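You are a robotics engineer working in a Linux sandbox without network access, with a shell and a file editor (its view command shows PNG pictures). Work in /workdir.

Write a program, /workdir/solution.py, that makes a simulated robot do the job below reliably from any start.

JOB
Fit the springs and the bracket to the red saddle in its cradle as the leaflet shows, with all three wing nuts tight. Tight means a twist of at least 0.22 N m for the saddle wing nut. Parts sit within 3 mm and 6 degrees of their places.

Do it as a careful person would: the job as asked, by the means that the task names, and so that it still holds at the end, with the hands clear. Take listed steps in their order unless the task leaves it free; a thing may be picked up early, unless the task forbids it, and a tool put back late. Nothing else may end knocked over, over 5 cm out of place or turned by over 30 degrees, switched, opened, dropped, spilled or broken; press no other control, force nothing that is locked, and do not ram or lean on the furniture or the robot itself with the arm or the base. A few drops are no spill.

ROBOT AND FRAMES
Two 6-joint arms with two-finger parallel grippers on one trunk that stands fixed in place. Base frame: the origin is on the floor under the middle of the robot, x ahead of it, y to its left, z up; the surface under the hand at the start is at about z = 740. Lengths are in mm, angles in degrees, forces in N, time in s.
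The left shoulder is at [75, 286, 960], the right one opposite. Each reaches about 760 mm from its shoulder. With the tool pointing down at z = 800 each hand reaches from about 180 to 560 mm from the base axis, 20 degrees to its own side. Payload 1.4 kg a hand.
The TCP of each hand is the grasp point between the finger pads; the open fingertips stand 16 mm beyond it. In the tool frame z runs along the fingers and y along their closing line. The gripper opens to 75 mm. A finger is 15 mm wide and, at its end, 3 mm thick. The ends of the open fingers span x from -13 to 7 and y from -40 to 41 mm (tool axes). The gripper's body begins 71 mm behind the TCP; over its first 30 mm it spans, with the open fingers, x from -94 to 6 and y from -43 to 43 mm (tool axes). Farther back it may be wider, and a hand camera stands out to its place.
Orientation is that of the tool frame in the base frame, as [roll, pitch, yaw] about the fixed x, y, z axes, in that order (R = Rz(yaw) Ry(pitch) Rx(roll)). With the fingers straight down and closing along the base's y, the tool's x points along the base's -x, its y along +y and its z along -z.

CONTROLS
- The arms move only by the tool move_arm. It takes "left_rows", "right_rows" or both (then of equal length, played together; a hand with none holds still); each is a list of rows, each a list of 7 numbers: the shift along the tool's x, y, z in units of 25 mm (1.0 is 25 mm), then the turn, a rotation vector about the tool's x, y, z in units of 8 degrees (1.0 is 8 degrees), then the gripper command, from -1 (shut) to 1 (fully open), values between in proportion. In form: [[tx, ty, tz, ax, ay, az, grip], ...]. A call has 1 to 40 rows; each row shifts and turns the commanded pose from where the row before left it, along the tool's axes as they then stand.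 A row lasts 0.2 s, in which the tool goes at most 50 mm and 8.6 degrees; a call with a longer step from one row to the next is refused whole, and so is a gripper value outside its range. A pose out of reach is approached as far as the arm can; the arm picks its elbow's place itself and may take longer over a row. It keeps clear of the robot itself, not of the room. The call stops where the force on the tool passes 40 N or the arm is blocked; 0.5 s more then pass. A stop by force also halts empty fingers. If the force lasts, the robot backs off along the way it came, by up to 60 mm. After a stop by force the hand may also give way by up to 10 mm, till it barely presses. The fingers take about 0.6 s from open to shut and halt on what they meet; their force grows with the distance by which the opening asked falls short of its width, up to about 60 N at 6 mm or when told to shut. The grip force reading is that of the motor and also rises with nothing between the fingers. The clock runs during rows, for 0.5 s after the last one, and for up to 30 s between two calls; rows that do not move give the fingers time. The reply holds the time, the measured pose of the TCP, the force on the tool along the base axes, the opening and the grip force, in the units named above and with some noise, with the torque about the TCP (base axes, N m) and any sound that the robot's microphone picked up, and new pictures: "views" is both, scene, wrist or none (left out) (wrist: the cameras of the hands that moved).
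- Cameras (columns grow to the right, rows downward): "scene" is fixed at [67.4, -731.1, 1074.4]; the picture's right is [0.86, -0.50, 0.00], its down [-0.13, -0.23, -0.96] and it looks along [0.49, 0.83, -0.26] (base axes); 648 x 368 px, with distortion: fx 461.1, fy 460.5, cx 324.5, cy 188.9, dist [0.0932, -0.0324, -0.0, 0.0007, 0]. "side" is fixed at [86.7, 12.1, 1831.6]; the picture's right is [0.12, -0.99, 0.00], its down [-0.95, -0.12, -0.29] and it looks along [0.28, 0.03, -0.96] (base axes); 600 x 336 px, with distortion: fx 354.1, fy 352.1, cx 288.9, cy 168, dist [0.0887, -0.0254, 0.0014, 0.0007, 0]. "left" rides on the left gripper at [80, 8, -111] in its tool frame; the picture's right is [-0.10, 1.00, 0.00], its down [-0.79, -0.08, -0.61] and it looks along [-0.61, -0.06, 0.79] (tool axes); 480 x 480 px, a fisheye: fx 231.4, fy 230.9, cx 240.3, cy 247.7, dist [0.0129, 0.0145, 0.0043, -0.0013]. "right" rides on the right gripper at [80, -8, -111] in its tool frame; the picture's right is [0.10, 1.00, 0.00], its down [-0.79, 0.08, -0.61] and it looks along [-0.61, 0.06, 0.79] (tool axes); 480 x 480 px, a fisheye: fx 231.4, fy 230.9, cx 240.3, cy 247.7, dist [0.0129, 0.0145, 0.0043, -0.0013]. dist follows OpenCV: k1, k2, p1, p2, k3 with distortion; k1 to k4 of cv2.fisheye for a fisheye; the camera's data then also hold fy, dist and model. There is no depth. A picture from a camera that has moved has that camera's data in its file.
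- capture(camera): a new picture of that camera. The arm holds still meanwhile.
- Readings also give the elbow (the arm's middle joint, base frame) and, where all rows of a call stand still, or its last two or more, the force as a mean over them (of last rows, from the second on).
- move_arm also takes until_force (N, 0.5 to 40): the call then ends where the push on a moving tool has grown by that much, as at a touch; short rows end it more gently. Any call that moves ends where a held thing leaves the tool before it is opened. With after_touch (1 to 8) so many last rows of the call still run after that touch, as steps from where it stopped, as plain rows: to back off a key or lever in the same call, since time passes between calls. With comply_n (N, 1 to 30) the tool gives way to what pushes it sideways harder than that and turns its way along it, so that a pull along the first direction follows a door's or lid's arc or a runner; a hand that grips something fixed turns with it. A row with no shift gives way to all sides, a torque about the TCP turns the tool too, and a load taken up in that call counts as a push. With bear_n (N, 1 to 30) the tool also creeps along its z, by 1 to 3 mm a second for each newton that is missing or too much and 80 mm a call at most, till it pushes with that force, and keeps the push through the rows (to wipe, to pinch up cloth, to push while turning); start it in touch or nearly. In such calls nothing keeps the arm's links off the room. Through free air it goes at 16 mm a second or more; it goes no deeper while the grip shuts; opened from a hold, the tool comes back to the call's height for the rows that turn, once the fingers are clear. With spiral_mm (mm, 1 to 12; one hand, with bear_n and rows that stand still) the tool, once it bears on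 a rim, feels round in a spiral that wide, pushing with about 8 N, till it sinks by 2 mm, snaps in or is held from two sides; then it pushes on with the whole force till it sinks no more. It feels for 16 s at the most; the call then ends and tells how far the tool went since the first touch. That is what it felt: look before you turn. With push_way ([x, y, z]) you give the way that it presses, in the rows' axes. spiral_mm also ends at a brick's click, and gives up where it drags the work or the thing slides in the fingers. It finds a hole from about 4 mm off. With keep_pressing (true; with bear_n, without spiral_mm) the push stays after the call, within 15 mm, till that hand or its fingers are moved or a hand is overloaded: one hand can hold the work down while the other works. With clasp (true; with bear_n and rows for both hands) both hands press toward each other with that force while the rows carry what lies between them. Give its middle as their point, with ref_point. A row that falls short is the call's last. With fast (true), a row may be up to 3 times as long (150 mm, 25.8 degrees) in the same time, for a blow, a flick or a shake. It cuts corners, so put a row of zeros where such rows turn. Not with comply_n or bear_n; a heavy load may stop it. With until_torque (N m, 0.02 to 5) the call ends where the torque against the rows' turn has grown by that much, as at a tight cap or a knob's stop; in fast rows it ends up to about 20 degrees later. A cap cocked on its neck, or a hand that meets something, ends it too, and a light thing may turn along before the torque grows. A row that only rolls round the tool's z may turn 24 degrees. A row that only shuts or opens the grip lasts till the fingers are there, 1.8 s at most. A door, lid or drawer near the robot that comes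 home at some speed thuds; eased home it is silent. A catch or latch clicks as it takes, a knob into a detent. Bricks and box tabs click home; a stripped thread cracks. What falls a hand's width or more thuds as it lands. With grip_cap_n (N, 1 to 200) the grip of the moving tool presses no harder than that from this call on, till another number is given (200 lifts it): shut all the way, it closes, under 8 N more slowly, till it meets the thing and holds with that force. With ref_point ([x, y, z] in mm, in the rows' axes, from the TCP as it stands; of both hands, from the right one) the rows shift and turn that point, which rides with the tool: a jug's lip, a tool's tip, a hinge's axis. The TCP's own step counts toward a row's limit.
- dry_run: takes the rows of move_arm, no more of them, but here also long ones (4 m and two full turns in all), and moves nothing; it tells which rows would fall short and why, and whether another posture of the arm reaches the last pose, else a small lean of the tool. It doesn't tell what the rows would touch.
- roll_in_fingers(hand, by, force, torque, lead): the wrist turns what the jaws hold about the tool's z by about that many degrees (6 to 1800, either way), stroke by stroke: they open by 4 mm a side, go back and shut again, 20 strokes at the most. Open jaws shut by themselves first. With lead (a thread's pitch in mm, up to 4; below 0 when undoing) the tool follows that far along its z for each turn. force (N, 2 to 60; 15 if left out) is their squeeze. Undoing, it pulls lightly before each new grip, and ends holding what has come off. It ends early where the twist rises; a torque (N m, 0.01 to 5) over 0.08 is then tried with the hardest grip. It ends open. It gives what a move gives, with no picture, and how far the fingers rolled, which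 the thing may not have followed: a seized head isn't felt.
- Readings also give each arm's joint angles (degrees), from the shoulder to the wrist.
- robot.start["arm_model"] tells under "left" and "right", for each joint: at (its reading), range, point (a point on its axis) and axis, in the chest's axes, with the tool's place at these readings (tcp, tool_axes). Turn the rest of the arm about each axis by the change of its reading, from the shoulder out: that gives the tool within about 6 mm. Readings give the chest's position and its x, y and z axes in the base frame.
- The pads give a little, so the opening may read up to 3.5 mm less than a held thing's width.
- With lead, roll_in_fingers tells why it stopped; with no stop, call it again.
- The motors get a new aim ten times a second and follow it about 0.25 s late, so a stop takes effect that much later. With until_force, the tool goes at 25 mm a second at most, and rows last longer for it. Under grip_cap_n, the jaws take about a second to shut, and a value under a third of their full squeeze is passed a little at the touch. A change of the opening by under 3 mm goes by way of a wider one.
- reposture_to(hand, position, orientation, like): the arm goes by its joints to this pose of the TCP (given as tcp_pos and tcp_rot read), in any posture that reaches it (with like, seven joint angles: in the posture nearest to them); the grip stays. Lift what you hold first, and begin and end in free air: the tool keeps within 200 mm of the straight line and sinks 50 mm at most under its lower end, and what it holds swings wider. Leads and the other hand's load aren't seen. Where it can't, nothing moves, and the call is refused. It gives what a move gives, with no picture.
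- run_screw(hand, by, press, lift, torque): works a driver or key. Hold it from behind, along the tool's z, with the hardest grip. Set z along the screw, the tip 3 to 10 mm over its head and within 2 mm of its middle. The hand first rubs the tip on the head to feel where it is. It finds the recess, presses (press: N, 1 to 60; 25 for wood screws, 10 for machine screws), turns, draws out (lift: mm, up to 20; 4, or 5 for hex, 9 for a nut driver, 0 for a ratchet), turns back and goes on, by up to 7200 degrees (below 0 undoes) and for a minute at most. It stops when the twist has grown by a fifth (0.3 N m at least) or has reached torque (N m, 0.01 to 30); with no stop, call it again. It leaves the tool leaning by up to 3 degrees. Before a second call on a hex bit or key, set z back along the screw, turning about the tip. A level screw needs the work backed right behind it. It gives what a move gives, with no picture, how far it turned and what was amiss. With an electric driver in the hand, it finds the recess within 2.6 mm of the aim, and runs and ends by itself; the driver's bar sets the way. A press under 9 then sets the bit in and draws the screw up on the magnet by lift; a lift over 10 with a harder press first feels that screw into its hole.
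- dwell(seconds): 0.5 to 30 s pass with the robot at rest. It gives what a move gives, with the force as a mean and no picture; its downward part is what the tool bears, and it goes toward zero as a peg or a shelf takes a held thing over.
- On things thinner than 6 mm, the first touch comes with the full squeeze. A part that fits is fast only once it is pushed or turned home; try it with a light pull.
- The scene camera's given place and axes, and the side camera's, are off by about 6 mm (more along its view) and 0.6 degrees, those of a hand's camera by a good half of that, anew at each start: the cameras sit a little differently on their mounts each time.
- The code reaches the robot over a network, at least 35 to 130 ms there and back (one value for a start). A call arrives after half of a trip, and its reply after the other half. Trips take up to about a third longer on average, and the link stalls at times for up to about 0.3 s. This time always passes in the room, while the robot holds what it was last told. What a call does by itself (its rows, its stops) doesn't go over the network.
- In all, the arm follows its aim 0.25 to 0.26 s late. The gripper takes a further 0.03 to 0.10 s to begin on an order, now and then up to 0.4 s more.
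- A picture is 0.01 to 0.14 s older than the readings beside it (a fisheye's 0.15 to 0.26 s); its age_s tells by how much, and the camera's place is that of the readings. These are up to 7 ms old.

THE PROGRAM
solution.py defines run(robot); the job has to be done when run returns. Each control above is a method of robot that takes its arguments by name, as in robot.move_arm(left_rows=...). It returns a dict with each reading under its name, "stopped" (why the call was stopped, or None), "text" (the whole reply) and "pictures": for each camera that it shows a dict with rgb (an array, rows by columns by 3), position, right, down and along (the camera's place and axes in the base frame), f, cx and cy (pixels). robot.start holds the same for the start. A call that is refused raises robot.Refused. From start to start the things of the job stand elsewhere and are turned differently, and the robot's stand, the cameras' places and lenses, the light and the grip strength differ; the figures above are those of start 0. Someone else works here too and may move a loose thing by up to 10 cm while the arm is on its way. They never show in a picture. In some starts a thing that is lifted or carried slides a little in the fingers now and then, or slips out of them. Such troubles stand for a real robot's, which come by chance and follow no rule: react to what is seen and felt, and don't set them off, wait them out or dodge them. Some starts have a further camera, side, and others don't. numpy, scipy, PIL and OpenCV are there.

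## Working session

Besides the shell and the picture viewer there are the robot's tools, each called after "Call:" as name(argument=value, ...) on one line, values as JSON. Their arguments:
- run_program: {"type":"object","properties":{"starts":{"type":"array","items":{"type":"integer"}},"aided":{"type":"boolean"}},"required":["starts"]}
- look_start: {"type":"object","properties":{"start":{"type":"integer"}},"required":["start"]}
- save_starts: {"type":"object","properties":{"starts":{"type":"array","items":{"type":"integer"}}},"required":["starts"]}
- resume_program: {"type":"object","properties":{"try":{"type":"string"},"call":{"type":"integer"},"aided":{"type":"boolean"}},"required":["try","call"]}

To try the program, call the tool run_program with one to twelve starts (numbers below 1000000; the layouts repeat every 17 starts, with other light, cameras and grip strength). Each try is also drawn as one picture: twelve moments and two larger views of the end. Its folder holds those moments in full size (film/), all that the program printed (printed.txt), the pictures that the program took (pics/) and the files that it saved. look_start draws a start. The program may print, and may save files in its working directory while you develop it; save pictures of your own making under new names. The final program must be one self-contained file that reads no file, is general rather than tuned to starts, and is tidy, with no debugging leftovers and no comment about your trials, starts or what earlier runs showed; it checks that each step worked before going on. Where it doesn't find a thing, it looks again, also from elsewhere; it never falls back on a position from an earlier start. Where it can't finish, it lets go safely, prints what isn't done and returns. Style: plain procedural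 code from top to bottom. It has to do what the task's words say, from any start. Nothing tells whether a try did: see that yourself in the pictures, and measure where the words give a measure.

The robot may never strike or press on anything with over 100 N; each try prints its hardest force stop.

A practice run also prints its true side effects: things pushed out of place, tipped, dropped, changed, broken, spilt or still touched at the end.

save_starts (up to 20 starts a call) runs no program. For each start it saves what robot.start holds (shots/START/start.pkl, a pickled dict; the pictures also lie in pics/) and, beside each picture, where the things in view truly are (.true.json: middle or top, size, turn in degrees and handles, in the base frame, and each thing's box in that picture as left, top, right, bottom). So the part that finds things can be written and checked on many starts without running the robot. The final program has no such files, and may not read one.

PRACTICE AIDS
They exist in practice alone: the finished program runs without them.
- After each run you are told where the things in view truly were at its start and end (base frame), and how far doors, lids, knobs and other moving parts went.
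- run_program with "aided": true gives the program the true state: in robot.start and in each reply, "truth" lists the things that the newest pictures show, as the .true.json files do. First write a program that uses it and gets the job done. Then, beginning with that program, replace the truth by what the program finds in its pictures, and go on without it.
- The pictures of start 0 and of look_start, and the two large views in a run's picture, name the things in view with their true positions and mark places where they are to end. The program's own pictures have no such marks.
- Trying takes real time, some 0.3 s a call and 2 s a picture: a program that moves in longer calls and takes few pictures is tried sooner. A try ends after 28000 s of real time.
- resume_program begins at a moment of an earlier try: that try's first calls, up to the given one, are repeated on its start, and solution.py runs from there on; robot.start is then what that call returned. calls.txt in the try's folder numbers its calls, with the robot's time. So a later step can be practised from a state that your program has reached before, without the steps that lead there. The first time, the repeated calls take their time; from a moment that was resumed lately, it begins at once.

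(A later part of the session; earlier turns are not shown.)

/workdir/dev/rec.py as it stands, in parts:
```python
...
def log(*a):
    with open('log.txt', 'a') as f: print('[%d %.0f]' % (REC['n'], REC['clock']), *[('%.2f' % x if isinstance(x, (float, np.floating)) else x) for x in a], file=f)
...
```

Call:
run_program(starts=[233,229,222,227,236,223,224,226,228,230,232], aided=true)

```text
start 233: the program ran to its end; ended at 807 s after 327 calls; force stops 0; side effects: none; picture: runs/014_start233/film.png
truly, at the start (base frame, mm): rubber pad middle [789.0, -252.0, 746.0], turned 135.0 degrees; saddle washer middle [459.0, -221.0, 750.0], turned -86.0 degrees; rubber pad middle [637.0, -261.0, 755.0], turned 137.0 degrees; saddle washer middle [514.0, -317.0, 750.0], turned -61.0 degrees; rubber pad middle [392.0, -430.0, 746.0], turned -55.0 degrees; saddle washer middle [411.0, -317.0, 750.0], turned -60.0 degrees; coil spring middle [782.0, -323.0, 760.0], turned -144.0 degrees; spring cup middle [374.0, -138.0, 745.0], turned 28.0 degrees; coil spring middle [562.0, -260.0, 769.0], turned 100.0 degrees; spring cup middle [622.0, -320.0, 754.0], turned 70.0 degrees; nose spacer middle [413.0, -231.0, 771.0], turned 77.0 degrees; saddle bracket middle [461.0, 347.0, 777.0], turned -117.0 degrees; saddle wing nut middle [465.0, -434.0, 751.0], turned -46.0 degrees; saddle wing nut middle [382.0, -26.0, 751.0], turned -104.0 degrees; saddle wing nut middle [580.0, -406.0, 751.0], turned -167.0 degrees; pedal block middle [495.0, -485.0, 776.0], turned -80.0 degrees
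truly, at the end (base frame, mm): rubber pad middle [722.0, -317.0, 746.0], turned 134.0 degrees; saddle washer middle [459.0, -221.0, 750.0], turned -86.0 degrees; rubber pad middle [637.0, -261.0, 755.0], turned 137.0 degrees; saddle washer middle [514.0, -317.0, 750.0], turned -61.0 degrees; rubber pad middle [392.0, -430.0, 746.0], turned -55.0 degrees; saddle washer middle [411.0, -317.0, 750.0], turned -60.0 degrees; coil spring middle [489.0, 271.0, 760.0], turned -89.0 degrees; spring cup middle [374.0, -138.0, 745.0], turned 28.0 degrees; coil spring middle [562.0, -260.0, 769.0], turned 100.0 degrees; spring cup middle [622.0, -320.0, 754.0], turned 70.0 degrees; nose spacer middle [413.0, -231.0, 771.0], turned 77.0 degrees; saddle bracket middle [461.0, 347.0, 777.0], turned -117.0 degrees; saddle wing nut middle [465.0, -434.0, 751.0], turned -46.0 degrees; saddle wing nut middle [573.0, 103.0, 826.0], turned -90.0 degrees; saddle wing nut middle [580.0, -406.0, 751.0], turned -167.0 degrees; red saddle middle [515.0, 41.0, 789.0], turned -90.0 degrees

start 229: the program ran to its end; ended at 1287 s after 624 calls; force stops 0; side effects: none; picture: runs/014_start229/film.png
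truly, at the start (base frame, mm): rubber pad middle [315.0, 12.0, 746.0], turned 152.0 degrees; saddle washer middle [377.0, -70.0, 750.0], turned -89.0 degrees; rubber pad middle [553.0, -78.0, 755.0], turned -7.0 degrees; saddle washer middle [500.0, -157.0, 750.0], turned -101.0 degrees; rubber pad middle [738.0, -82.0, 746.0], turned 145.0 degrees; saddle washer middle [367.0, -154.0, 750.0], turned -85.0 degrees; coil spring middle [697.0, -225.0, 760.0], turned -106.0 degrees; spring cup middle [312.0, 167.0, 745.0], turned 8.0 degrees; coil spring middle [366.0, -295.0, 760.0], turned -166.0 degrees; spring cup middle [479.0, -106.0, 754.0], turned 128.0 degrees; nose spacer middle [634.0, -62.0, 771.0], turned 117.0 degrees; saddle bracket middle [596.0, 503.0, 777.0], turned 2.0 degrees; saddle wing nut middle [295.0, -227.0, 747.0], turned 124.0 degrees; saddle wing nut middle [473.0, -283.0, 751.0], turned -177.0 degrees; saddle wing nut middle [573.0, -155.0, 760.0], turned -86.0 degrees; pedal block middle [445.0, -335.0, 776.0], turned -80.0 degrees
truly, at the end (base frame, mm): rubber pad middle [315.0, 12.0, 746.0], turned 152.0 degrees; saddle washer middle [377.0, -70.0, 750.0], turned -89.0 degrees; rubber pad middle [553.0, -78.0, 755.0], turned -7.0 degrees; saddle washer middle [390.0, -261.0, 741.0], turned -112.0 degrees; rubber pad middle [471.0, -52.0, 755.0], turned -160.0 degrees; saddle washer middle [367.0, -154.0, 750.0], turned -85.0 degrees; coil spring middle [459.0, -152.0, 769.0], turned -97.0 degrees; spring cup middle [312.0, 167.0, 745.0], turned 8.0 degrees; coil spring middle [377.0, -190.0, 769.0], turned 109.0 degrees; spring cup middle [479.0, -106.0, 754.0], turned 128.0 degrees; nose spacer middle [351.0, -107.0, 771.0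], turned 167.0 degrees; saddle bracket middle [596.0, 503.0, 777.0], turned 2.0 degrees; saddle wing nut middle [295.0, -227.0, 747.0], turned 124.0 degrees; saddle wing nut middle [473.0, -283.0, 751.0], turned -177.0 degrees; saddle wing nut middle [464.0, 67.0, 826.0], turned -1.0 degrees; red saddle middle [466.0, 189.0, 789.0], turned -91.0 degrees

start 222: the program ran to its end; ended at 1283 s after 488 calls; force stops 0; side effects: none; picture: runs/014_start222/film.png
truly, at the start (base frame, mm): rubber pad middle [357.0, -148.0, 751.0], turned 176.0 degrees; saddle washer middle [420.0, -111.0, 750.0], turned -80.0 degrees; rubber pad middle [365.0, -13.0, 746.0], turned -18.0 degrees; saddle washer middle [524.0, -209.0, 750.0], turned -62.0 degrees; rubber pad middle [381.0, 94.0, 746.0], turned 12.0 degrees; saddle washer middle [570.0, -147.0, 750.0], turned -110.0 degrees; coil spring middle [751.0, -185.0, 760.0], turned 8.0 degrees; spring cup middle [565.0, -336.0, 745.0], turned 69.0 degrees; coil spring middle [517.0, -115.0, 769.0], turned -151.0 degrees; spring cup middle [508.0, -313.0, 745.0], turned -119.0 degrees; nose spacer middle [503.0, -64.0, 759.0], turned 175.0 degrees; saddle bracket middle [444.0, 466.0, 777.0], turned -95.0 degrees; saddle wing nut middle [360.0, -98.0, 755.0], turned -163.0 degrees; saddle wing nut middle [758.0, -137.0, 751.0], turned -175.0 degrees; saddle wing nut middle [521.0, -257.0, 760.0], turned -153.0 degrees; pedal block middle [495.0, -385.0, 776.0], turned -80.0 degrees
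truly, at the end (base frame, mm): rubber pad middle [399.0, -184.0, 755.0], turned 179.0 degrees; saddle washer middle [420.0, -111.0, 750.0], turned -80.0 degrees; rubber pad middle [365.0, -13.0, 746.0], turned -18.0 degrees; saddle washer middle [524.0, -209.0, 750.0], turned -62.0 degrees; rubber pad middle [381.0, 94.0, 746.0], turned 12.0 degrees; saddle washer middle [570.0, -147.0, 750.0], turned -110.0 degrees; coil spring middle [476.0, -201.0, 769.0], turned 42.0 degrees; spring cup middle [565.0, -336.0, 745.0], turned 69.0 degrees; coil spring middle [517.0, -115.0, 769.0], turned -151.0 degrees; spring cup middle [508.0, -313.0, 745.0], turned -119.0 degrees; nose spacer middle [422.0, -236.0, 771.0], turned -32.0 degrees; saddle bracket middle [444.0, 466.0, 777.0], turned -95.0 degrees; saddle wing nut middle [458.0, 204.0, 826.0], turned 58.0 degrees; saddle wing nut middle [758.0, -137.0, 751.0], turned -175.0 degrees; saddle wing nut middle [402.0, -316.0, 751.0], turned 0.0 degrees; red saddle middle [515.0, 140.0, 789.0], turned -91.0 degrees

start 227: the program ran to its end; ended at 825 s after 349 calls; force stops 0; side effects: none; picture: runs/014_start227/film.png
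truly, at the start (base frame, mm): rubber pad middle [450.0, -265.0, 746.0], turned 21.0 degrees; saddle washer middle [411.0, -70.0, 750.0], turned -89.0 degrees; rubber pad middle [528.0, -271.0, 746.0], turned 174.0 degrees; saddle washer middle [490.0, -67.0, 750.0], turned -96.0 degrees; rubber pad middle [712.0, -134.0, 746.0], turned -9.0 degrees; saddle washer middle [398.0, -120.0, 756.0], turned -90.0 degrees; coil spring middle [557.0, -65.0, 769.0], turned -71.0 degrees; spring cup middle [670.0, -219.0, 745.0], turned 176.0 degrees; coil spring middle [507.0, -134.0, 769.0], turned -114.0 degrees; spring cup middle [322.0, 99.0, 745.0], turned -90.0 degrees; nose spacer middle [354.0, -311.0, 762.0], turned 6.0 degrees; saddle bracket middle [423.0, 497.0, 777.0], turned 11.0 degrees; saddle wing nut middle [717.0, -64.0, 751.0], turned 28.0 degrees; saddle wing nut middle [312.0, 202.0, 751.0], turned -82.0 degrees; saddle wing nut middle [497.0, -3.0, 752.0], turned 139.0 degrees; pedal block middle [445.0, -335.0, 776.0], turned -80.0 degrees
truly, at the end (base frame, mm): rubber pad middle [355.0, -154.0, 755.0], turned -33.0 degrees; saddle washer middle [411.0, -70.0, 750.0], turned -89.0 degrees; rubber pad middle [347.0, -69.0, 755.0], turned -155.0 degrees; saddle washer middle [490.0, -67.0, 750.0], turned -96.0 degrees; rubber pad middle [398.0, -253.0, 746.0], turned -69.0 degrees; saddle washer middle [442.0, 419.0, 741.0], turned -97.0 degrees; coil spring middle [557.0, -65.0, 769.0], turned -71.0 degrees; spring cup middle [455.0, -63.0, 754.0], turned -97.0 degrees; coil spring middle [508.0, -134.0, 769.0], turned -114.0 degrees; spring cup middle [322.0, 99.0, 745.0], turned -90.0 degrees; nose spacer middle [427.0, -149.0, 771.0],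 turned -83.0 degrees; saddle bracket middle [423.0, 497.0, 777.0], turned 11.0 degrees; saddle wing nut middle [475.0, -180.0, 760.0], turned -60.0 degrees; saddle wing nut middle [523.0, 252.0, 826.0], turned -72.0 degrees; saddle wing nut middle [497.0, -3.0, 752.0], turned 139.0 degrees; red saddle middle [464.0, 191.0, 789.0], turned -91.0 degrees

start 236: the program ran to its end; ended at 1207 s after 573 calls; force stops 0; side effects: none; picture: runs/014_start236/film.png
truly, at the start (base frame, mm): rubber pad middle [528.0, -78.0, 755.0], turned -97.0 degrees; saddle washer middle [377.0, -70.0, 750.0], turned -76.0 degrees; rubber pad middle [330.0, -55.0, 755.0], turned 91.0 degrees; saddle washer middle [440.0, -94.0, 750.0], turned -75.0 degrees; rubber pad middle [739.0, -234.0, 746.0], turned 1.0 degrees; saddle washer middle [412.0, -136.0, 750.0], turned -107.0 degrees; coil spring middle [579.0, -94.0, 769.0], turned -179.0 degrees; spring cup middle [710.0, -94.0, 745.0], turned -79.0 degrees; coil spring middle [324.0, -204.0, 769.0], turned -173.0 degrees; spring cup middle [474.0, -274.0, 745.0], turned 67.0 degrees; nose spacer middle [555.0, -319.0, 762.0], turned -80.0 degrees; saddle bracket middle [516.0, 515.0, 777.0], turned 173.0 degrees; saddle wing nut middle [337.0, -268.0, 751.0], turned -43.0 degrees; saddle wing nut middle [336.0, 29.0, 751.0], turned 69.0 degrees; saddle wing nut middle [362.0, -130.0, 760.0], turned -62.0 degrees; pedal block middle [445.0, -335.0, 776.0], turned -80.0 degrees
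truly, at the end (base frame, mm): rubber pad middle [528.0, -78.0, 755.0], turned -97.0 degrees; saddle washer middle [377.0, -70.0, 750.0], turned -76.0 degrees; rubber pad middle [330.0, -55.0, 755.0], turned 91.0 degrees; saddle washer middle [440.0, -94.0, 750.0], turned -75.0 degrees; rubber pad middle [360.0, -129.0, 755.0], turned 57.0 degrees; saddle washer middle [412.0, -136.0, 750.0], turned -107.0 degrees; coil spring middle [579.0, -94.0, 769.0], turned -179.0 degrees; spring cup middle [538.0, -182.0, 754.0], turned 118.0 degrees; coil spring middle [461.0, -152.0, 769.0], turned 106.0 degrees; spring cup middle [407.0, -249.0, 745.0], turned 7.0 degrees; nose spacer middle [464.0, -54.0, 771.0], turned -95.0 degrees; saddle bracket middle [516.0, 515.0, 777.0], turned 173.0 degrees; saddle wing nut middle [357.0, -247.0, 751.0], turned -75.0 degrees; saddle wing nut middle [367.0, 432.0, 751.0], turned 89.0 degrees; saddle wing nut middle [524.0, 251.0, 826.0], turned -82.0 degrees; pedal block middle [445.0, -335.0, 776.0], turned -80.0 degrees

start 223: the program ran to its end; ended at 1081 s after 477 calls; force stops 0; side effects: none; picture: runs/014_start223/film.png
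truly, at the start (base frame, mm): rubber pad middle [368.0, 187.0, 746.0], turned -93.0 degrees; saddle washer middle [548.0, -202.0, 750.0], turned -91.0 degrees; rubber pad middle [592.0, -157.0, 755.0], turned -7.0 degrees; saddle washer middle [504.0, -214.0, 750.0], turned -110.0 degrees; rubber pad middle [553.0, -270.0, 755.0], turned 0.0 degrees; saddle washer middle [495.0, -284.0, 750.0], turned -99.0 degrees; coil spring middle [536.0, -123.0, 769.0], turned -23.0 degrees; spring cup middle [362.0, -83.0, 745.0], turned -46.0 degrees; coil spring middle [482.0, -377.0, 760.0], turned 62.0 degrees; spring cup middle [565.0, -325.0, 746.0], turned -72.0 degrees; nose spacer middle [737.0, -270.0, 762.0], turned -144.0 degrees; saddle bracket middle [578.0, 414.0, 777.0], turned -174.0 degrees; saddle wing nut middle [394.0, -372.0, 751.0], turned 109.0 degrees; saddle wing nut middle [367.0, -334.0, 747.0], turned 152.0 degrees; saddle wing nut middle [344.0, -216.0, 751.0], turned -64.0 degrees; pedal block middle [495.0, -435.0, 776.0], turned -80.0 degrees
truly, at the end (base frame, mm): rubber pad middle [368.0, 187.0, 746.0], turned -93.0 degrees; saddle washer middle [548.0, -202.0, 750.0], turned -91.0 degrees; rubber pad middle [592.0, -157.0, 755.0], turned -7.0 degrees; saddle washer middle [504.0, -214.0, 750.0], turned -110.0 degrees; rubber pad middle [553.0, -270.0, 755.0], turned 0.0 degrees; saddle washer middle [495.0, -284.0, 750.0], turned -99.0 degrees; coil spring middle [398.0, -160.0, 769.0], turned -90.0 degrees; spring cup middle [362.0, -83.0, 745.0], turned -46.0 degrees; coil spring middle [482.0, -377.0, 760.0], turned 62.0 degrees; spring cup middle [416.0, -236.0, 754.0], turned -159.0 degrees; nose spacer middle [737.0, -270.0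, 762.0], turned -144.0 degrees; saddle bracket middle [652.0, 433.0, 777.0], turned -174.0 degrees; saddle wing nut middle [514.0, -33.0, 826.0], turned 150.0 degrees; saddle wing nut middle [506.0, -175.0, 760.0], turned -29.0 degrees; saddle wing nut middle [344.0, -216.0, 751.0], turned -64.0 degrees; red saddle middle [515.0, 88.0, 789.0], turned -90.0 degrees

start 224: the program ran to its end; ended at 1477 s after 527 calls; force stops 0; side effects: none; picture: runs/014_start224/film.png
truly, at the start (base frame, mm): rubber pad middle [442.0, -5.0, 746.0], turned -18.0 degrees; saddle washer middle [425.0, -60.0, 756.0], turned -119.0 degrees; rubber pad middle [486.0, -103.0, 755.0], turned 134.0 degrees; saddle washer middle [351.0, -77.0, 750.0], turned -78.0 degrees; rubber pad middle [645.0, -144.0, 753.0], turned -70.0 degrees; saddle washer middle [427.0, -169.0, 754.0], turned -104.0 degrees; coil spring middle [572.0, -210.0, 769.0], turned 46.0 degrees; spring cup middle [501.0, -290.0, 745.0], turned 69.0 degrees; coil spring middle [288.0, -241.0, 754.0], turned 134.0 degrees; spring cup middle [687.0, -57.0, 745.0], turned -60.0 degrees; nose spacer middle [413.0, -262.0, 762.0], turned 94.0 degrees; saddle bracket middle [464.0, 495.0, 777.0], turned -5.0 degrees; saddle wing nut middle [554.0, -100.0, 760.0], turned -146.0 degrees; saddle wing nut middle [325.0, -133.0, 760.0], turned -28.0 degrees; saddle wing nut middle [378.0, 1.0, 749.0], turned 8.0 degrees; pedal block middle [445.0, -335.0, 776.0], turned -80.0 degrees
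truly, at the end (base frame, mm): rubber pad middle [442.0, -5.0, 746.0], turned -18.0 degrees; saddle washer middle [428.0, -82.0, 750.0], turned -123.0 degrees; rubber pad middle [486.0, -103.0, 755.0], turned 134.0 degrees; saddle washer middle [351.0, -77.0, 750.0], turned -78.0 degrees; rubber pad middle [336.0, -44.0, 755.0], turned -7.0 degrees; saddle washer middle [393.0, -85.0, 750.0], turned 120.0 degrees; coil spring middle [475.0, -181.0, 769.0], turned 70.0 degrees; spring cup middle [501.0, -290.0, 745.0], turned 69.0 degrees; coil spring middle [364.0, -180.0, 769.0], turned -90.0 degrees; spring cup middle [649.0, -79.0, 748.0], turned -50.0 degrees; nose spacer middle [391.0, -252.0, 762.0], turned 4.0 degrees; saddle bracket middle [464.0, 495.0, 777.0], turned -5.0 degrees; saddle wing nut middle [378.0, -49.0, 760.0], turned -74.0 degrees; saddle wing nut middle [523.0, 252.0, 826.0], turned 98.0 degrees; saddle wing nut middle [378.0, 1.0, 749.0], turned 8.0 degrees; red saddle middle [464.0, 191.0, 789.0], turned -91.0 degrees

start 226: the program ran to its end; ended at 1573 s after 572 calls; force stops 0; side effects: none; picture: runs/014_start226/film.png
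truly, at the start (base frame, mm): rubber pad middle [313.0, 19.0, 746.0], turned 34.0 degrees; saddle washer middle [469.0, -57.0, 750.0], turned -82.0 degrees; rubber pad middle [365.0, -79.0, 755.0], turned -175.0 degrees; saddle washer middle [413.0, -121.0, 758.0], turned -97.0 degrees; rubber pad middle [618.0, -244.0, 746.0], turned 133.0 degrees; saddle washer middle [357.0, -128.0, 750.0], turned -94.0 degrees; coil spring middle [535.0, 3.0, 762.0], turned -10.0 degrees; spring cup middle [475.0, -155.0, 754.0], turned -108.0 degrees; coil spring middle [465.0, -102.0, 769.0], turned 98.0 degrees; spring cup middle [528.0, -81.0, 754.0], turned 171.0 degrees; nose spacer middle [510.0, -211.0, 771.0], turned 73.0 degrees; saddle bracket middle [413.0, 486.0, 777.0], turned -35.0 degrees; saddle wing nut middle [580.0, -87.0, 760.0], turned -95.0 degrees; saddle wing nut middle [312.0, 107.0, 751.0], turned -71.0 degrees; saddle wing nut middle [697.0, -158.0, 751.0], turned 108.0 degrees; knurled nut middle [490.0, -467.0, 874.0], turned -90.0 degrees
truly, at the end (base frame, mm): rubber pad middle [313.0, 19.0, 746.0], turned 34.0 degrees; saddle washer middle [469.0, -57.0, 750.0], turned -82.0 degrees; rubber pad middle [365.0, -79.0, 755.0], turned -175.0 degrees; saddle washer middle [413.0, -121.0, 758.0], turned -97.0 degrees; rubber pad middle [618.0, -244.0, 746.0], turned 133.0 degrees; saddle washer middle [357.0, -128.0, 750.0], turned -94.0 degrees; coil spring middle [535.0, 3.0, 762.0], turned -10.0 degrees; spring cup middle [475.0, -155.0, 754.0], turned -108.0 degrees; coil spring middle [465.0, -102.0, 769.0], turned 98.0 degrees; spring cup middle [528.0, -81.0, 754.0], turned 171.0 degrees; nose spacer middle [510.0, -211.0, 771.0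], turned 73.0 degrees; saddle bracket middle [412.0, 486.0, 777.0], turned -35.0 degrees; saddle wing nut middle [465.0, 68.0, 839.0], turned -168.0 degrees; saddle wing nut middle [518.0, 18.0, 757.0], turned -120.0 degrees; saddle wing nut middle [437.0, 574.0, 747.0], turned 26.0 degrees; red saddle middle [464.0, 188.0, 792.0], turned -89.0 degrees

start 228: the program ran to its end; ended at 833 s after 327 calls; force stops 0; side effects: none; picture: runs/014_start228/film.png
truly, at the start (base frame, mm): rubber pad middle [642.0, -152.0, 746.0], turned 84.0 degrees; saddle washer middle [343.0, -22.0, 750.0], turned -83.0 degrees; rubber pad middle [429.0, 12.0, 755.0], turned -13.0 degrees; saddle washer middle [323.0, -82.0, 750.0], turned -90.0 degrees; rubber pad middle [550.0, -188.0, 746.0], turned -17.0 degrees; saddle washer middle [363.0, -116.0, 750.0], turned -82.0 degrees; coil spring middle [635.0, -62.0, 754.0], turned 90.0 degrees; spring cup middle [451.0, -55.0, 754.0], turned -6.0 degrees; coil spring middle [479.0, -204.0, 760.0], turned 165.0 degrees; spring cup middle [277.0, 123.0, 745.0], turned -57.0 degrees; nose spacer middle [682.0, -22.0, 762.0], turned 117.0 degrees; saddle bracket middle [400.0, 553.0, 777.0], turned 18.0 degrees; saddle wing nut middle [274.0, -58.0, 760.0], turned -105.0 degrees; saddle wing nut middle [526.0, -43.0, 760.0], turned -106.0 degrees; saddle wing nut middle [433.0, -108.0, 760.0], turned -27.0 degrees; pedal block middle [395.0, -285.0, 776.0], turned -80.0 degrees
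truly, at the end (base frame, mm): rubber pad middle [307.0, -136.0, 755.0], turned 176.0 degrees; saddle washer middle [343.0, -22.0, 750.0], turned -83.0 degrees; rubber pad middle [429.0, 12.0, 755.0], turned -13.0 degrees; saddle washer middle [323.0, -82.0, 750.0], turned -90.0 degrees; rubber pad middle [407.0, -105.0, 755.0], turned -126.0 degrees; saddle washer middle [363.0, -116.0, 750.0], turned -82.0 degrees; coil spring middle [485.0, -123.0, 769.0], turned 166.0 degrees; spring cup middle [451.0, -55.0, 754.0], turned -6.0 degrees; coil spring middle [479.0, -204.0, 760.0], turned 165.0 degrees; spring cup middle [277.0, 123.0, 745.0], turned -57.0 degrees; nose spacer middle [408.0, -34.0, 771.0], turned 172.0 degrees; saddle bracket middle [400.0, 553.0, 777.0], turned 18.0 degrees; saddle wing nut middle [297.0, -44.0, 760.0], turned -135.0 degrees; saddle wing nut middle [419.0, 468.0, 751.0], turned -75.0 degrees; saddle wing nut middle [358.0, 304.0, 826.0], turned -72.0 degrees; pedal block middle [395.0, -285.0, 776.0], turned -80.0 degrees

start 230: the program ran to its end; ended at 766 s after 329 calls; force stops 0; side effects: none; picture: runs/014_start230/film.png
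truly, at the start (base frame, mm): rubber pad middle [583.0, -232.0, 755.0], turned -91.0 degrees; saddle washer middle [468.0, -148.0, 750.0], turned -77.0 degrees; rubber pad middle [585.0, -159.0, 755.0], turned 170.0 degrees; saddle washer middle [367.0, -114.0, 750.0], turned -109.0 degrees; rubber pad middle [475.0, -250.0, 755.0], turned -57.0 degrees; saddle washer middle [531.0, -198.0, 750.0], turned -110.0 degrees; coil spring middle [469.0, -193.0, 769.0], turned 84.0 degrees; spring cup middle [536.0, -65.0, 749.0], turned -149.0 degrees; coil spring middle [528.0, -148.0, 769.0], turned -168.0 degrees; spring cup middle [346.0, -335.0, 745.0], turned 59.0 degrees; nose spacer middle [303.0, -230.0, 762.0], turned -73.0 degrees; saddle bracket middle [471.0, 446.0, 777.0], turned 68.0 degrees; saddle wing nut middle [326.0, 104.0, 751.0], turned 4.0 degrees; saddle wing nut middle [717.0, -145.0, 751.0], turned 154.0 degrees; saddle wing nut middle [309.0, 44.0, 751.0], turned -131.0 degrees; pedal block middle [445.0, -385.0, 776.0], turned -80.0 degrees
truly, at the end (base frame, mm): rubber pad middle [583.0, -232.0, 755.0], turned -91.0 degrees; saddle washer middle [468.0, -148.0, 750.0], turned -77.0 degrees; rubber pad middle [585.0, -159.0, 755.0], turned 170.0 degrees; saddle washer middle [367.0, -114.0, 750.0], turned -109.0 degrees; rubber pad middle [475.0, -250.0, 755.0], turned -57.0 degrees; saddle washer middle [531.0, -198.0, 750.0], turned -110.0 degrees; coil spring middle [469.0, -193.0, 769.0], turned 84.0 degrees; spring cup middle [341.0, 471.0, 745.0], turned -112.0 degrees; coil spring middle [528.0, -148.0, 769.0], turned -168.0 degrees; spring cup middle [346.0, -335.0, 745.0], turned 59.0 degrees; nose spacer middle [303.0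, -230.0, 762.0], turned -73.0 degrees; saddle bracket middle [471.0, 446.0, 777.0], turned 68.0 degrees; saddle wing nut middle [524.0, 202.0, 826.0], turned -91.0 degrees; saddle wing nut middle [359.0, -161.0, 760.0], turned -105.0 degrees; saddle wing nut middle [309.0, 44.0, 751.0], turned -131.0 degrees; red saddle middle [465.0, 140.0, 789.0], turned -91.0 degrees

start 232: the program ran to its end; ended at 1524 s after 674 calls; force stops 0; side effects: seat nut is still touched; picture: runs/014_start232/film.png
truly, at the start (base frame, mm): rubber pad middle [555.0, -81.0, 755.0], turned 175.0 degrees; saddle washer middle [477.0, -107.0, 750.0], turned -123.0 degrees; rubber pad middle [722.0, -176.0, 746.0], turned 129.0 degrees; saddle washer middle [379.0, -126.0, 750.0], turned -110.0 degrees; rubber pad middle [636.0, -255.0, 746.0], turned 92.0 degrees; saddle washer middle [361.0, -175.0, 750.0], turned -75.0 degrees; coil spring middle [555.0, 3.0, 762.0], turned 64.0 degrees; spring cup middle [705.0, -104.0, 745.0], turned 32.0 degrees; coil spring middle [482.0, -244.0, 754.0], turned 1.0 degrees; spring cup middle [546.0, -263.0, 745.0], turned -62.0 degrees; nose spacer middle [584.0, -144.0, 771.0], turned 170.0 degrees; saddle bracket middle [484.0, 554.0, 777.0], turned 1.0 degrees; saddle wing nut middle [460.0, -292.0, 751.0], turned -173.0 degrees; saddle wing nut middle [311.0, -96.0, 751.0], turned -85.0 degrees; saddle wing nut middle [421.0, -252.0, 751.0], turned -1.0 degrees; pedal block middle [445.0, -335.0, 776.0], turned -80.0 degrees
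truly, at the end (base frame, mm):
```

```bash
cd /workdir && export OMP_NUM_THREADS=1 OPENBLAS_NUM_THREADS=1 && (nohup nice -n 19 python dev/ringopt.py > tmp/ringopt.txt 2>&1 &) ; for r in runs/014*; do echo "== $r"; grep "TIGHT\|END\|CAP\|Trace\|FITTED\|LAYOUT" $r/log.txt | cut -c1-130; done; grep "stroke\|twist\|STOPPED\|TEXT" runs/014_start233/log.txt | cut -c1-170 | tail -22;  grep "stroke\|twist\|STOPPED\|TEXT" runs/014_start229/log.txt | cut -c1-170 | tail -22
```

```text
== runs/014_start222
[67 148] LAYOUT 1
[417 1080] FITTED nut 1 TRUE [-2, 0, -1] z821 t0/0
[417 1080] TIGHTEN 1 ('left', 15, np.float64(-98.79944298550042), np.float64(81.20055701449958))
[488 1283] TIGHT TRUE [-1, 2, -1] z815 t0/0
[488 1283] END real 1575 s, pics 118
== runs/014_start223
[65 146] LAYOUT 2
[102 266] FITTED nut 2 TRUE [-5, 0, -1] z821 t0/0
[102 266] TIGHTEN 2 ('right', 20, np.float64(-4.87916860996279), np.float64(85.12083139003721))
[333 676] TIGHT TRUE [-6, 0, 0] z815 t0/0
[477 1081] END real 1377 s, pics 84
== runs/014_start224
[64 143] LAYOUT 3
[455 1293] FITTED nut 0 TRUE [-3, 0, -1] z821 t0/0
[455 1293] TIGHTEN 0 ('left', 15, np.float64(-95.87855878750294), np.float64(84.12144121249706))
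[527 1477] TIGHT TRUE [-4, 0, -1] z815 t0/0
[527 1477] END real 1812 s, pics 132
== runs/014_start226
[64 141] LAYOUT 5
[100 230] NOT FITTED nut 2 TRUE [18, -6, -65] z750 t81/0
[140 315] NOT FITTED nut 2 TRUE [-1, 2, -1] z821 t0/0
[201 448] NOT FITTED nut 2 TRUE [-3, 2, -1] z821 t0/0
[572 1573] CAP
[572 1573] END real 1904 s, pics 180
== runs/014_start227
[65 140] LAYOUT 6
[279 640] FITTED nut 0 TRUE [0, -1, -1] z821 t0/0
[279 640] TIGHTEN 0 ('left', 15, np.float64(-95.81562285342314), np.float64(84.18437714657686))
[349 825] TIGHT TRUE [-1, -1, -1] z815 t0/0
[349 825] END real 1083 s, pics 64
== runs/014_start228
[64 139] LAYOUT 7
[122 339] FITTED nut 1 TRUE [-2, 1, -1] z821 t0/0
[122 339] TIGHTEN 1 ('left', 10, np.float64(-89.71684911811057), np.float64(90.28315088188943))
[192 525] TIGHT TRUE [0, 3, -1] z815 t0/0
[327 833] END real 1116 s, pics 66
== runs/014_start229
[64 140] LAYOUT 8
[547 1070] FITTED nut 2 TRUE [-1, 2, -1] z821 t0/0
[547 1070] TIGHTEN 2 ('left', 15, np.float64(-120.11635615240249), np.float64(59.88364384759751))
[621 1287] TIGHT TRUE [-1, 2, -1] z815 t0/0
[621 1287] END real 1659 s, pics 106
== runs/014_start230
[64 141] LAYOUT 9
[190 479] FITTED nut 0 TRUE [-1, 0, -1] z821 t0/0
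[190 479] TIGHTEN 0 ('left', 20, np.float64(-61.874338567450316), np.float64(28.125661432549684))
[329 766] TIGHT TRUE [-1, 0, -1] z815 t0/0
[329 766] END real 995 s, pics 53
== runs/014_start232
[67 151] LAYOUT 11
[674 1524] CAP
[674 1524] END real 1902 s, pics 136
== runs/014_start233
[63 143] LAYOUT 12
[193 518] FITTED nut 0 TRUE [-2, 1, -2] z821 t0/0
[193 518] TIGHTEN 0 ('left', 30, np.float64(-71.0576691715799), np.float64(18.942330828420097))
[327 806] TIGHT TRUE [-1, 1, -1] z815 t0/0
[327 806] END real 1109 s, pics 56
== runs/014_start236
[64 144] LAYOUT 15
[93 221] FITTED nut 0 TRUE [0, -1, -1] z821 t0/0
[93 221] TIGHTEN 0 ('left', 15, np.float64(-95.76705235342789), np.float64(84.23294764657211))
[162 408] TIGHT TRUE [0, -2, -1] z815 t0/0
[573 1207] END real 1584 s, pics 98
[287 745]   stroke 19 w 15.40 15.40 askew -0.12 by 89.78 short 0.25 turns 4.98 [-0.19  1.7  -1.41] [-3.2  1.1 -0.4] 0.04
[291 755]   stroke 20 w 38.50 38.20 askew -0.24 by 90.03 short 0.34 turns 5.23 [-0.25  1.62 -1.74] [ 1.2 -0.6  0.7] 0.05
[295 767]   stroke 21 w 15.40 16.30 askew -0.25 by 89.90 short 0.45 turns 5.48 [ 0.86  1.62 -1.93] [-3.4  1.4  0. ] 0.04
[299 775] STOPPED stopped in row 3 (left hand): the torque grew by the amount asked; the commanded pose is now the measured one
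[300 776]   stroke 22 w 40.80 40.60 askew -0.09 by 9.95 short 80.34 turns 5.50 [-0.3   1.88 -2.2 ] [ 0.8 -0.4  0.3] 0.02
[302 778]     twist 1.50 -0.48 [ 0.1  -0.08  0.28] 40.00
[303 779]     twist 2.50 -1.53 [0.12 0.01 0.18] 40.00
[304 780]     twist 3.50 -2.13 [ 0.01 -0.13  0.22] 40.00
[305 782]     twist 4.50 -3.27 [ 0.15 -0.02  0.28] 40.00
[306 782]     twist 5.50 -4.31 [ 0.1  -0.09  0.27] 40.00
[307 784]     twist 6.50 -5.16 [ 0.02 -0.02  0.23] 40.00
[308 785]     twist 7.50 -6.21 [ 0.1  -0.09  0.28] 40.00
[309 786]     twist 8.50 -7.20 [ 0.14 -0.05  0.34] 40.00
[310 787]     twist 9.50 -8.14 [ 0.12 -0.1   0.3 ] 40.00
[311 788]     twist 10.50 -9.34 [ 0.25 -0.05  0.27] 40.00
[312 789]     twist 11.50 -10.08 [ 0.11 -0.08  0.28] 40.00
[317 796] STOPPED stopped in row 3 (left hand): the torque grew by the amount asked; the commanded pose is now the measured one
[318 797]   stroke 23 w 40.60 40.60 askew -0.16 by 9.62 short 70.78 turns 5.53 [-0.54  1.06 -1.09] [ 1.8 -0.3  0.2] 0.02
[320 799]     twist 1.50 -0.30 [0.13 0.03 0.22] 40.00
[321 800]     twist 2.50 -1.43 [ 0.18 -0.05  0.29] 40.00
[322 801]     twist 3.50 -1.77 [ 0.05 -0.13  0.32] 40.00
[323 802]     twist 4.50 -2.27 [ 0.15 -0.06  0.47] 40.00
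[584 1220]   stroke 8 w 15.30 15.30 askew -0.45 by 180.01 short 0.38 turns 4.61 [-1.71 -0.27  1.17] [-2.6  0.7  0.2] 0.06
[588 1235]   stroke 9 w 15.50 15.50 askew -0.20 by 179.88 short 0.25 turns 5.11 [-1.98 -1.35  2.47] [-1.4  1.4  0.7] 0.08
[592 1249] STOPPED stopped in row 11 (left hand): the torque grew by the amount asked; the commanded pose is now the measured one
[593 1250]   stroke 10 w 15.50 16.00 askew -0.51 by 78.15 short 102.41 turns 5.33 [-2.07 -1.38  3.77] [0.6 0.4 0.6] 0.01
[595 1252]     twist 1.50 -0.12 [ 0.04 -0.01  0.26] 15.10
[596 1252]     twist 2.50 -1.15 [ 0.03 -0.06  0.26] 15.10
[597 1254]     twist 3.50 -1.91 [ 0.09 -0.04  0.28] 15.10
[598 1254]     twist 4.50 -2.94 [ 0.02 -0.12  0.28] 15.10
[599 1255]     twist 5.50 -3.96 [ 0.05 -0.05  0.29] 15.10
[600 1256]     twist 6.50 -4.58 [-0.02  0.03  0.33] 15.10
[601 1257]     twist 7.50 -5.60 [0.06 0.05 0.28] 15.10
[602 1258]     twist 8.50 -6.63 [ 0.   -0.04  0.35] 15.10
[603 1259]     twist 9.50 -7.55 [ 0.02 -0.02  0.28] 15.10
[604 1260]     twist 10.50 -8.60 [ 0.02 -0.03  0.29] 15.10
[605 1261]     twist 11.50 -9.60 [0.   0.03 0.28] 15.10
[610 1276] STOPPED stopped in row 30 (left hand): the torque grew by the amount asked; the commanded pose is now the measured one
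[611 1277]   stroke 11 w 37.60 15.80 askew 7.90 by 83.38 short 100.63 turns 5.56 [-0.44  0.72  0.39] [0.  0.5 0.8] 0.06
[613 1279]     twist 1.50 -0.07 [-0.06 -0.03  0.27] 14.90
[614 1280]     twist 2.50 -0.67 [ 0.   -0.1   0.23] 14.90
[615 1281]     twist 3.50 -1.62 [-0.04 -0.08  0.28] 14.90
[616 1282]     twist 4.50 -1.93 [-0.06 -0.14  0.38] 14.90
[617 1283]     twist 5.50 -2.68 [-0.16 -0.21  0.46] 14.90
```

```bash
cd /workdir && python - <<'EOF'
import re,glob
for f in sorted(glob.glob('runs/014*/log.txt')):
    out=[]
    for l in open(f):
        m=re.search(r'stroke (\d+) w (\S+) (\S+) askew (\S+) by (\S+) short (\S+) turns (\S+) .* (\S+)$',l)
        if m and (float(m[7])>4.7 or abs(float(m[4]))>10 or abs(float(m[2])-float(m[3]))>3): out.append(f'\n  s{m[1]} w{float(m[2]):.0f}/{float(m[3]):.0f} a{float(m[4]):.0f} by{float(m[5]):.0f} T{m[7]} tq{m[8]}:')
        m=re.search(r'twist \S+ (\S+) \[.* (\S+) *\]',l)
        if m: out.append('%.0f/%.0f'%(-float(m[1]),100*float(m[2])))
    print(f[9:17],*out)
EOF
```

```text
start222 
  s8 w16/16 a-0 by180 T4.72 tq0.04: 
  s9 w16/16 a-0 by180 T5.22 tq0.05: 
  s10 w16/16 a-0 by37 T5.32 tq-0.01: 0/15 1/22 2/25 3/29 4/23 5/27 6/25 7/27 8/27 9/27 9/36 
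  s11 w16/16 a-0 by12 T5.36 tq0.01: 0/27 0/33 0/57
start223 
  s2 w39/16 a-0 by17 T0.75 tq0.05: 1/0 2/7 3/4 4/6 5/4 6/3 7/7 8/2 9/4 10/4 11/3 
  s3 w16/16 a90 by74 T0.96 tq0.04: 
  s4 w39/16 a-0 by90 T1.21 tq0.06: 
  s5 w39/16 a90 by24 T1.28 tq-0.01: 1/4 2/2 3/7 4/5 5/6 6/6 7/5 8/8 9/4 10/8 11/5 
  s6 w16/16 a90 by66 T1.46 tq0.04: 
  s7 w39/24 a-0 by47 T1.59 tq-0.01: 
  s8 w16/16 a90 by44 T1.71 tq0.06: 
  s13 w39/16 a-0 by19 T2.76 tq0.02: 1/4 2/3 3/5 4/0 5/1 6/7 7/3 8/9 9/1 10/4 11/9 
  s14 w16/16 a90 by71 T2.96 tq0.06: 
  s15 w39/16 a-0 by89 T3.21 tq0.03: 1/2 3/4 3/3 4/3 5/4 6/6 7/4 8/7 9/5 10/6 11/1 
  s16 w40/40 a90 by91 T3.46 tq0.04: 
  s18 w39/16 a-0 by18 T3.76 tq0.03: 1/6 2/4 3/5 4/8 5/8 6/1 7/3 8/6 9/2 10/9 11/7 
  s19 w16/16 a90 by72 T3.96 tq0.07: 
  s22 w39/38 a-0 by90 T4.71 tq0.05: 
  s23 w16/16 a-0 by90 T4.96 tq0.09: 
  s24 w39/38 a-0 by90 T5.21 tq0.01: 
  s25 w16/16 a-0 by89 T5.46 tq0.09: 
  s26 w40/22 a-0 by51 T5.60 tq-0.07: 1/3 2/4 3/-3 4/6 5/4 6/4 7/6 8/7 9/3 10/-1 11/4 
  s27 w16/16 a90 by39 T5.71 tq0.08: 
  s28 w40/40 a-0 by3 T5.72 tq-0.05: 1/17 1/25 2/26 3/29 4/24 5/26 6/24 7/32 8/27 9/33 10/28 
  s29 w39/39 a-0 by0 T5.72 tq0.04: -0/31 0/45 0/48
start224 
  s9 w41/41 a-0 by180 T5.07 tq0.04: 
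  s10 w41/41 a-0 by70 T5.27 tq-0.04: 1/22 1/27 2/24 3/31 4/25 5/30 6/34 7/32 8/29 9/35 9/41 
  s11 w16/16 a16 by18 T5.31 tq0.07: 0/33 0/43 0/59
start226
start227 
  s9 w41/40 a-0 by180 T5.10 tq0.08: 
  s10 w40/27 a0 by77 T5.31 tq-0.04: 1/11 2/19 3/14 3/19 4/19 5/15 6/18 7/20 8/20 9/19 10/22 
  s11 w18/17 a8 by9 T5.34 tq0.13: -0/45 0/55
start228 
  s9 w40/40 a-0 by180 T5.08 tq0.06: 
  s10 w41/17 a-0 by93 T5.34 tq0.01: 1/-1 2/3 3/-3 4/2 5/6 6/2 7/3 8/3 9/5 10/7 11/5 
  s11 w22/22 a-0 by20 T5.40 tq0.07: -1/53
start229 
  s9 w16/16 a-0 by180 T5.11 tq0.08: 
  s10 w16/16 a-1 by78 T5.33 tq0.01: 0/26 1/26 2/28 3/28 4/29 5/33 6/28 7/35 8/28 9/29 10/28 
  s11 w38/16 a8 by83 T5.56 tq0.06: 0/27 1/23 2/28 2/38 3/46
start230 
  s6 w39/17 a-0 by16 T1.74 tq-0.01: 1/4 2/5 3/7 4/4 5/3 6/4 7/5 8/4 9/4 10/5 11/5 
  s7 w16/16 a90 by74 T1.95 tq0.04: 
  s19 w16/16 a-0 by90 T4.95 tq0.05: 
  s20 w39/38 a-0 by90 T5.20 tq0.03: 
  s21 w16/16 a-0 by89 T5.45 tq0.17: 
  s22 w40/40 a-0 by16 T5.49 tq-0.03: 1/16 2/22 2/23 3/24 4/26 5/25 6/28 7/29 8/24 9/26 10/24 
  s23 w40/40 a-0 by4 T5.50 tq-0.01: 0/28 1/30 2/32 3/24 4/26 5/28 5/42 6/45 6/61
start232
start233 
  s2 w39/16 a-0 by21 T0.77 tq-0.03: 1/5 2/6 3/6 4/5 5/1 6/4 7/7 8/3 9/8 10/9 11/5 
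  s3 w15/15 a90 by73 T0.98 tq0.06: 
  s18 w39/38 a-0 by90 T4.73 tq0.10: 
  s19 w15/15 a-0 by90 T4.98 tq0.04: 
  s20 w38/38 a-0 by90 T5.23 tq0.05: 
  s21 w15/16 a-0 by90 T5.48 tq0.04: 
  s22 w41/41 a-0 by10 T5.50 tq0.02: 0/28 2/18 2/22 3/28 4/27 5/23 6/28 7/34 8/30 9/27 10/28 
  s23 w41/41 a-0 by10 T5.53 tq0.02: 0/22 1/29 2/32 2/47
start236 
  s9 w41/41 a-0 by180 T5.07 tq0.07: 
  s10 w40/26 a-0 by92 T5.33 tq-0.08: 1/6 2/4 3/6 4/1 5/0 6/4 7/3 8/4 9/5 10/6 11/8 
  s11 w21/22 a-1 by24 T5.39 tq0.16: -1/74
```

```bash
cd /workdir && cat dev/seg.py dev/brief.py dev/pics.py; python dev/seg.py 014_start233 60 195 '.' 190 | grep -v "found.*sup 0.[5-9]"
```

```text
# python dev/seg.py RUN from to [regex] [width]
import sys,re,signal;signal.signal(signal.SIGPIPE,signal.SIG_DFL)
for l in open(f'/workdir/runs/{sys.argv[1]}/log.txt'):
    m=re.match(r'\[(\d+) \d+\] *',l)
    if not m or not int(sys.argv[2])<=int(m[1])<=int(sys.argv[3]) or (len(sys.argv)>4 and not re.search(sys.argv[4],l)): continue
    l=re.sub(r'-?\d+\.\d*',lambda m:('%.0f'%float(m[0]) if abs(float(m[0]))>=40 else '%.1f'%float(m[0]) if abs(float(m[0]))>=1 else m[0].replace('0.','.',1).rstrip('.-') or '0'),l[m.end():])
    print(m[1],re.sub(r'\[ | \]',lambda m:m[0].strip(),re.sub(r' +',' ',l.rstrip()))[:int(sys.argv[5]) if len(sys.argv)>5 else 150])
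import sys,re
for d in sys.argv[1:]:
    o=[]
    for l in open(f'/workdir/runs/{d}/log.txt'):
        w=l.replace('[',' ').replace(']',' ').split()
        if len(w)<3: continue
        k=w[2]
        if k=='PLAN': o.append(' %s:%s%s%s'%(w[0],w[3][:3],w[4],'' if 'True' in w else '>' if 'False' in w else '?'))
        elif k=='FITTED': o.append('+')
        elif k=='END': o.append(' END %ss/%ss'%(w[1],w[4]))
        elif k in('CAP','RETRY','LOOK','NOT','LOST','RAKE','CLEAR','SEARCH','STOPPED','SET','TIGHTEN','Traceback','TIGHT','LEFT'): o.append({'RETRY':'r','LOOK':'L','NOT':'N','SET':'d','TIGHTEN':'t','TIGHT':'T','LEFT':' left%s'%w[-1],'STOPPED':'' if 'torque' in l else '!'}.get(k,'(%s)'%k))
    print(d[4:],re.sub('r{3,}',lambda m:'r%d'%len(m[0]),''.join(o)))
# python dev/pics.py cols scale RUN n n n RUN n ...
import sys;sys.path.insert(0,'dev')
from lib import *
ims=[]
for a in sys.argv[3:]:
    if 'start' in a: L={e['n']:e['shot']['rgb'] for e in load(a) if e['kind']=='pic'};run=a;continue
    n=min(L,key=lambda k:abs(k-int(a)));im=cv2.resize(np.ascontiguousarray(L[n][...,::-1]),None,fx=float(sys.argv[2]),fy=float(sys.argv[2]),interpolation=cv2.INTER_AREA)
    cv2.putText(im,f'{run[9:]} {n}',(2,14),0,.5,(255,255,0));ims.append(im)
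cv2.imwrite('tmp/a.png',grid_img(ims,int(sys.argv[1])))
63 found pad [395 -431 746] tilt .00 sup .72 area 472 rough 10.7
63 found pad [640 -260 756] tilt .00 sup .57 area 411 rough 28.9
63 found cup [376 -138 745] tilt .00 sup .57 area 394 rough 6.4
63 found pad [793 -251 746] tilt .00 sup .51 area 245 rough 17.9
63 found cup [624 -320 754] tilt .00 sup .54 area 310 rough 23.5
63 found spring [786 -322 760] tilt .00 sup .52 area 432 rough 36.9
63 found spacer [415 -232 770] tilt .00 sup .55 area 331 rough 11.6
63 found spring [563 -260 769] tilt .00 sup .48 area 517 rough 46
63 found washer [517 -317 750] tilt .00 sup .55 area 239 rough 7.3
63 found washer [413 -318 750] tilt .00 sup .72 area 231 rough 7.1
63 found washer [462 -221 750] tilt .00 sup .64 area 241 rough 13.6
63 found nut [383 -26.7 752] tilt .00 sup .55 area 205 rough 15.2
63 found nut [583 -405 752] tilt .00 sup .61 area 151 rough 22.1
63 found nut [468 -434 752] tilt .00 sup .60 area 100 rough 13.1
63 LAYOUT 12
63 PLAN pad [793 -251 746] r 735 tilt .00
63 RAKE pad [793 -251 746] [1.3 91 21.2 13.5 -26.4 -96] [12.5 8.3 4.1] tilt 55
69 landed [-3.2 .75 .65] [-28.0 -.9 8.9]
72 raked [-46 -28.3 -8.4] [4.0 .3 1.8]
76 LOOK [766 -269 746]
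85 found pad [725 -316 746] tilt .00 sup .53 area 523 rough 30.4
85 DONE pad 3 of 3
85 LOOK [415 -232 770]
94 found cup [376 -140 745] tilt .00 sup .57 area 254 rough 36.8
94 PLAN spring [786 -322 760] r 727 tilt .00 right grip 5.1 lean 55 w 28 -18.1
98 spot spring [.05 -.16 .12] [0 0 0] sup .21 TRUE [-4, -1, 0] z740 t0/0
104 down [3.1 -.21 10.1] [4.7 -.1 -.8] trim [.06 -.59 .24 .1 0 .02]
106 shut 25.9 28 [.04 -.13 9.6] [-2.2 1.0 .6]
107 lifted [4.7 -.44 52] [-4.2 .2 .3] 25.9
109 spot spring [-.13 -.29 -1.4] [0 0 0] sup .12 TRUE [-8, 0, 7] z787 t2/2
113 LOOK [786 -322 760]
122 found pad [725 -317 746] tilt .00 sup .68 area 454 rough 35.9
122 found spring [791 -323 760] tilt .00 sup .45 area 629 rough 167
122 PLAN spring [791 -323 760] r 732 tilt .00 right grip .12 lean 58 w 28 -23.1
125 spot spring [0 .01 -.01] [0 0 0] sup .27 TRUE [-4, 0, 0] z740 t0/0
132 down [1.2 -.74 3.6] [1.9 -.4 .4] trim [-.2 .27 -.4 .04 -.21 -.01]
134 shut .00 28 [3.2 -1.0 9.1] [-2.8 .1 .5]
137 LOOK [791 -323 760]
146 found spring [791 -322 760] tilt .00 sup .45 area 605 rough 176
146 PLAN spring [791 -322 760] r 731 tilt .00 right grip -1.9 lean 58 w 28 -25.1
149 spot spring [2.5 -.03 2.5] [0 0 0] sup .34 TRUE [-7, 0, -2] z740 t0/0
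153 down [-.99 .11 -2.0] [-2.6 -.2 .9] trim [-.21 .42 -.82 .44 -.2 -.04]
155 shut 25.9 28 [-2.3 .13 -3.0] [-2.1 -.3 -.2]
156 lifted [-1.7 .11 24.5] [-3.4 .4 -.3] 25.9
158 spot spring [.12 -.15 2.4] [0 0 0] sup .26 TRUE [-5, 1, -1] z772 t0/0
158 SET DOWN spring [479 261 787] [56 77 38.7 6.1 8.3 5.6]
162 set [488 269 738] 1.6 [.7 1.2 .2]
165 DONE spring 2 of 2
165 DONE spacer 0 of 1
165 DONE cup 2 of 2
165 DONE washer 3 of 3
165 DONE nut 3 of 3
165 PLAN nut 0 [383 -26.7 752] tilt .00 left grip 8.0 lean 25.0 w 17.0 True 12.0
168 spot nut [.67 -.17 -.07] [0 0 .07] sup .78 TRUE [-2, 1, 0] z740 t0/0
172 down [-.88 .91 -3.3] [-1.4 -.5 3.3] trim [.04 .29 -.13 .22 .13 .05]
174 shut 16.1 17.0 [-.99 .91 -3.0] [-.2 .1 1.2]
175 lifted [-2.8 2.1 24.9] [1.3 .4 -.9] 16.1
176 spot nut [.17 .05 -.18] [-.01 0 -.59] sup .76 TRUE [-2, 1, -1] z766 t1/1
176 PUT ON nut 0 4.0 [-23.0 54 57 44 -11.9 -30.9]
179 spot nut [0 .16 .02] [0 0 -.02] sup .82 TRUE [0, -1, 0] z838 t0/0
179 saddle [-.22 0 .76] .46 sup .76
182 landed [-.08 -.05 -1.8] [-.3 .1 4.8]
183 turned [-.02 .64 -2.5] [-4.4 1.3 3.1] [.02 -.2 .05]
184 pulled 2.0 [-.8 1.1 -5.8]
193 saddle [-.38 -.68 0] .13 sup .57
193 saddle [-.08 -.06 .4] .18 sup .76
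193 saddle [.98 1.2 .54] .11 sup .86
193 seat nut [-.68 1.0 -.78] tilt .42 sup .56 match .49 .52 TRUE [-2, 1, -2] z821 t0/0
193 FITTED nut 0 TRUE [-2, 1, -2] z821 t0/0
193 TIGHTEN 0 ('left', 30, np.float64(-71), np.float64(18.9))
```

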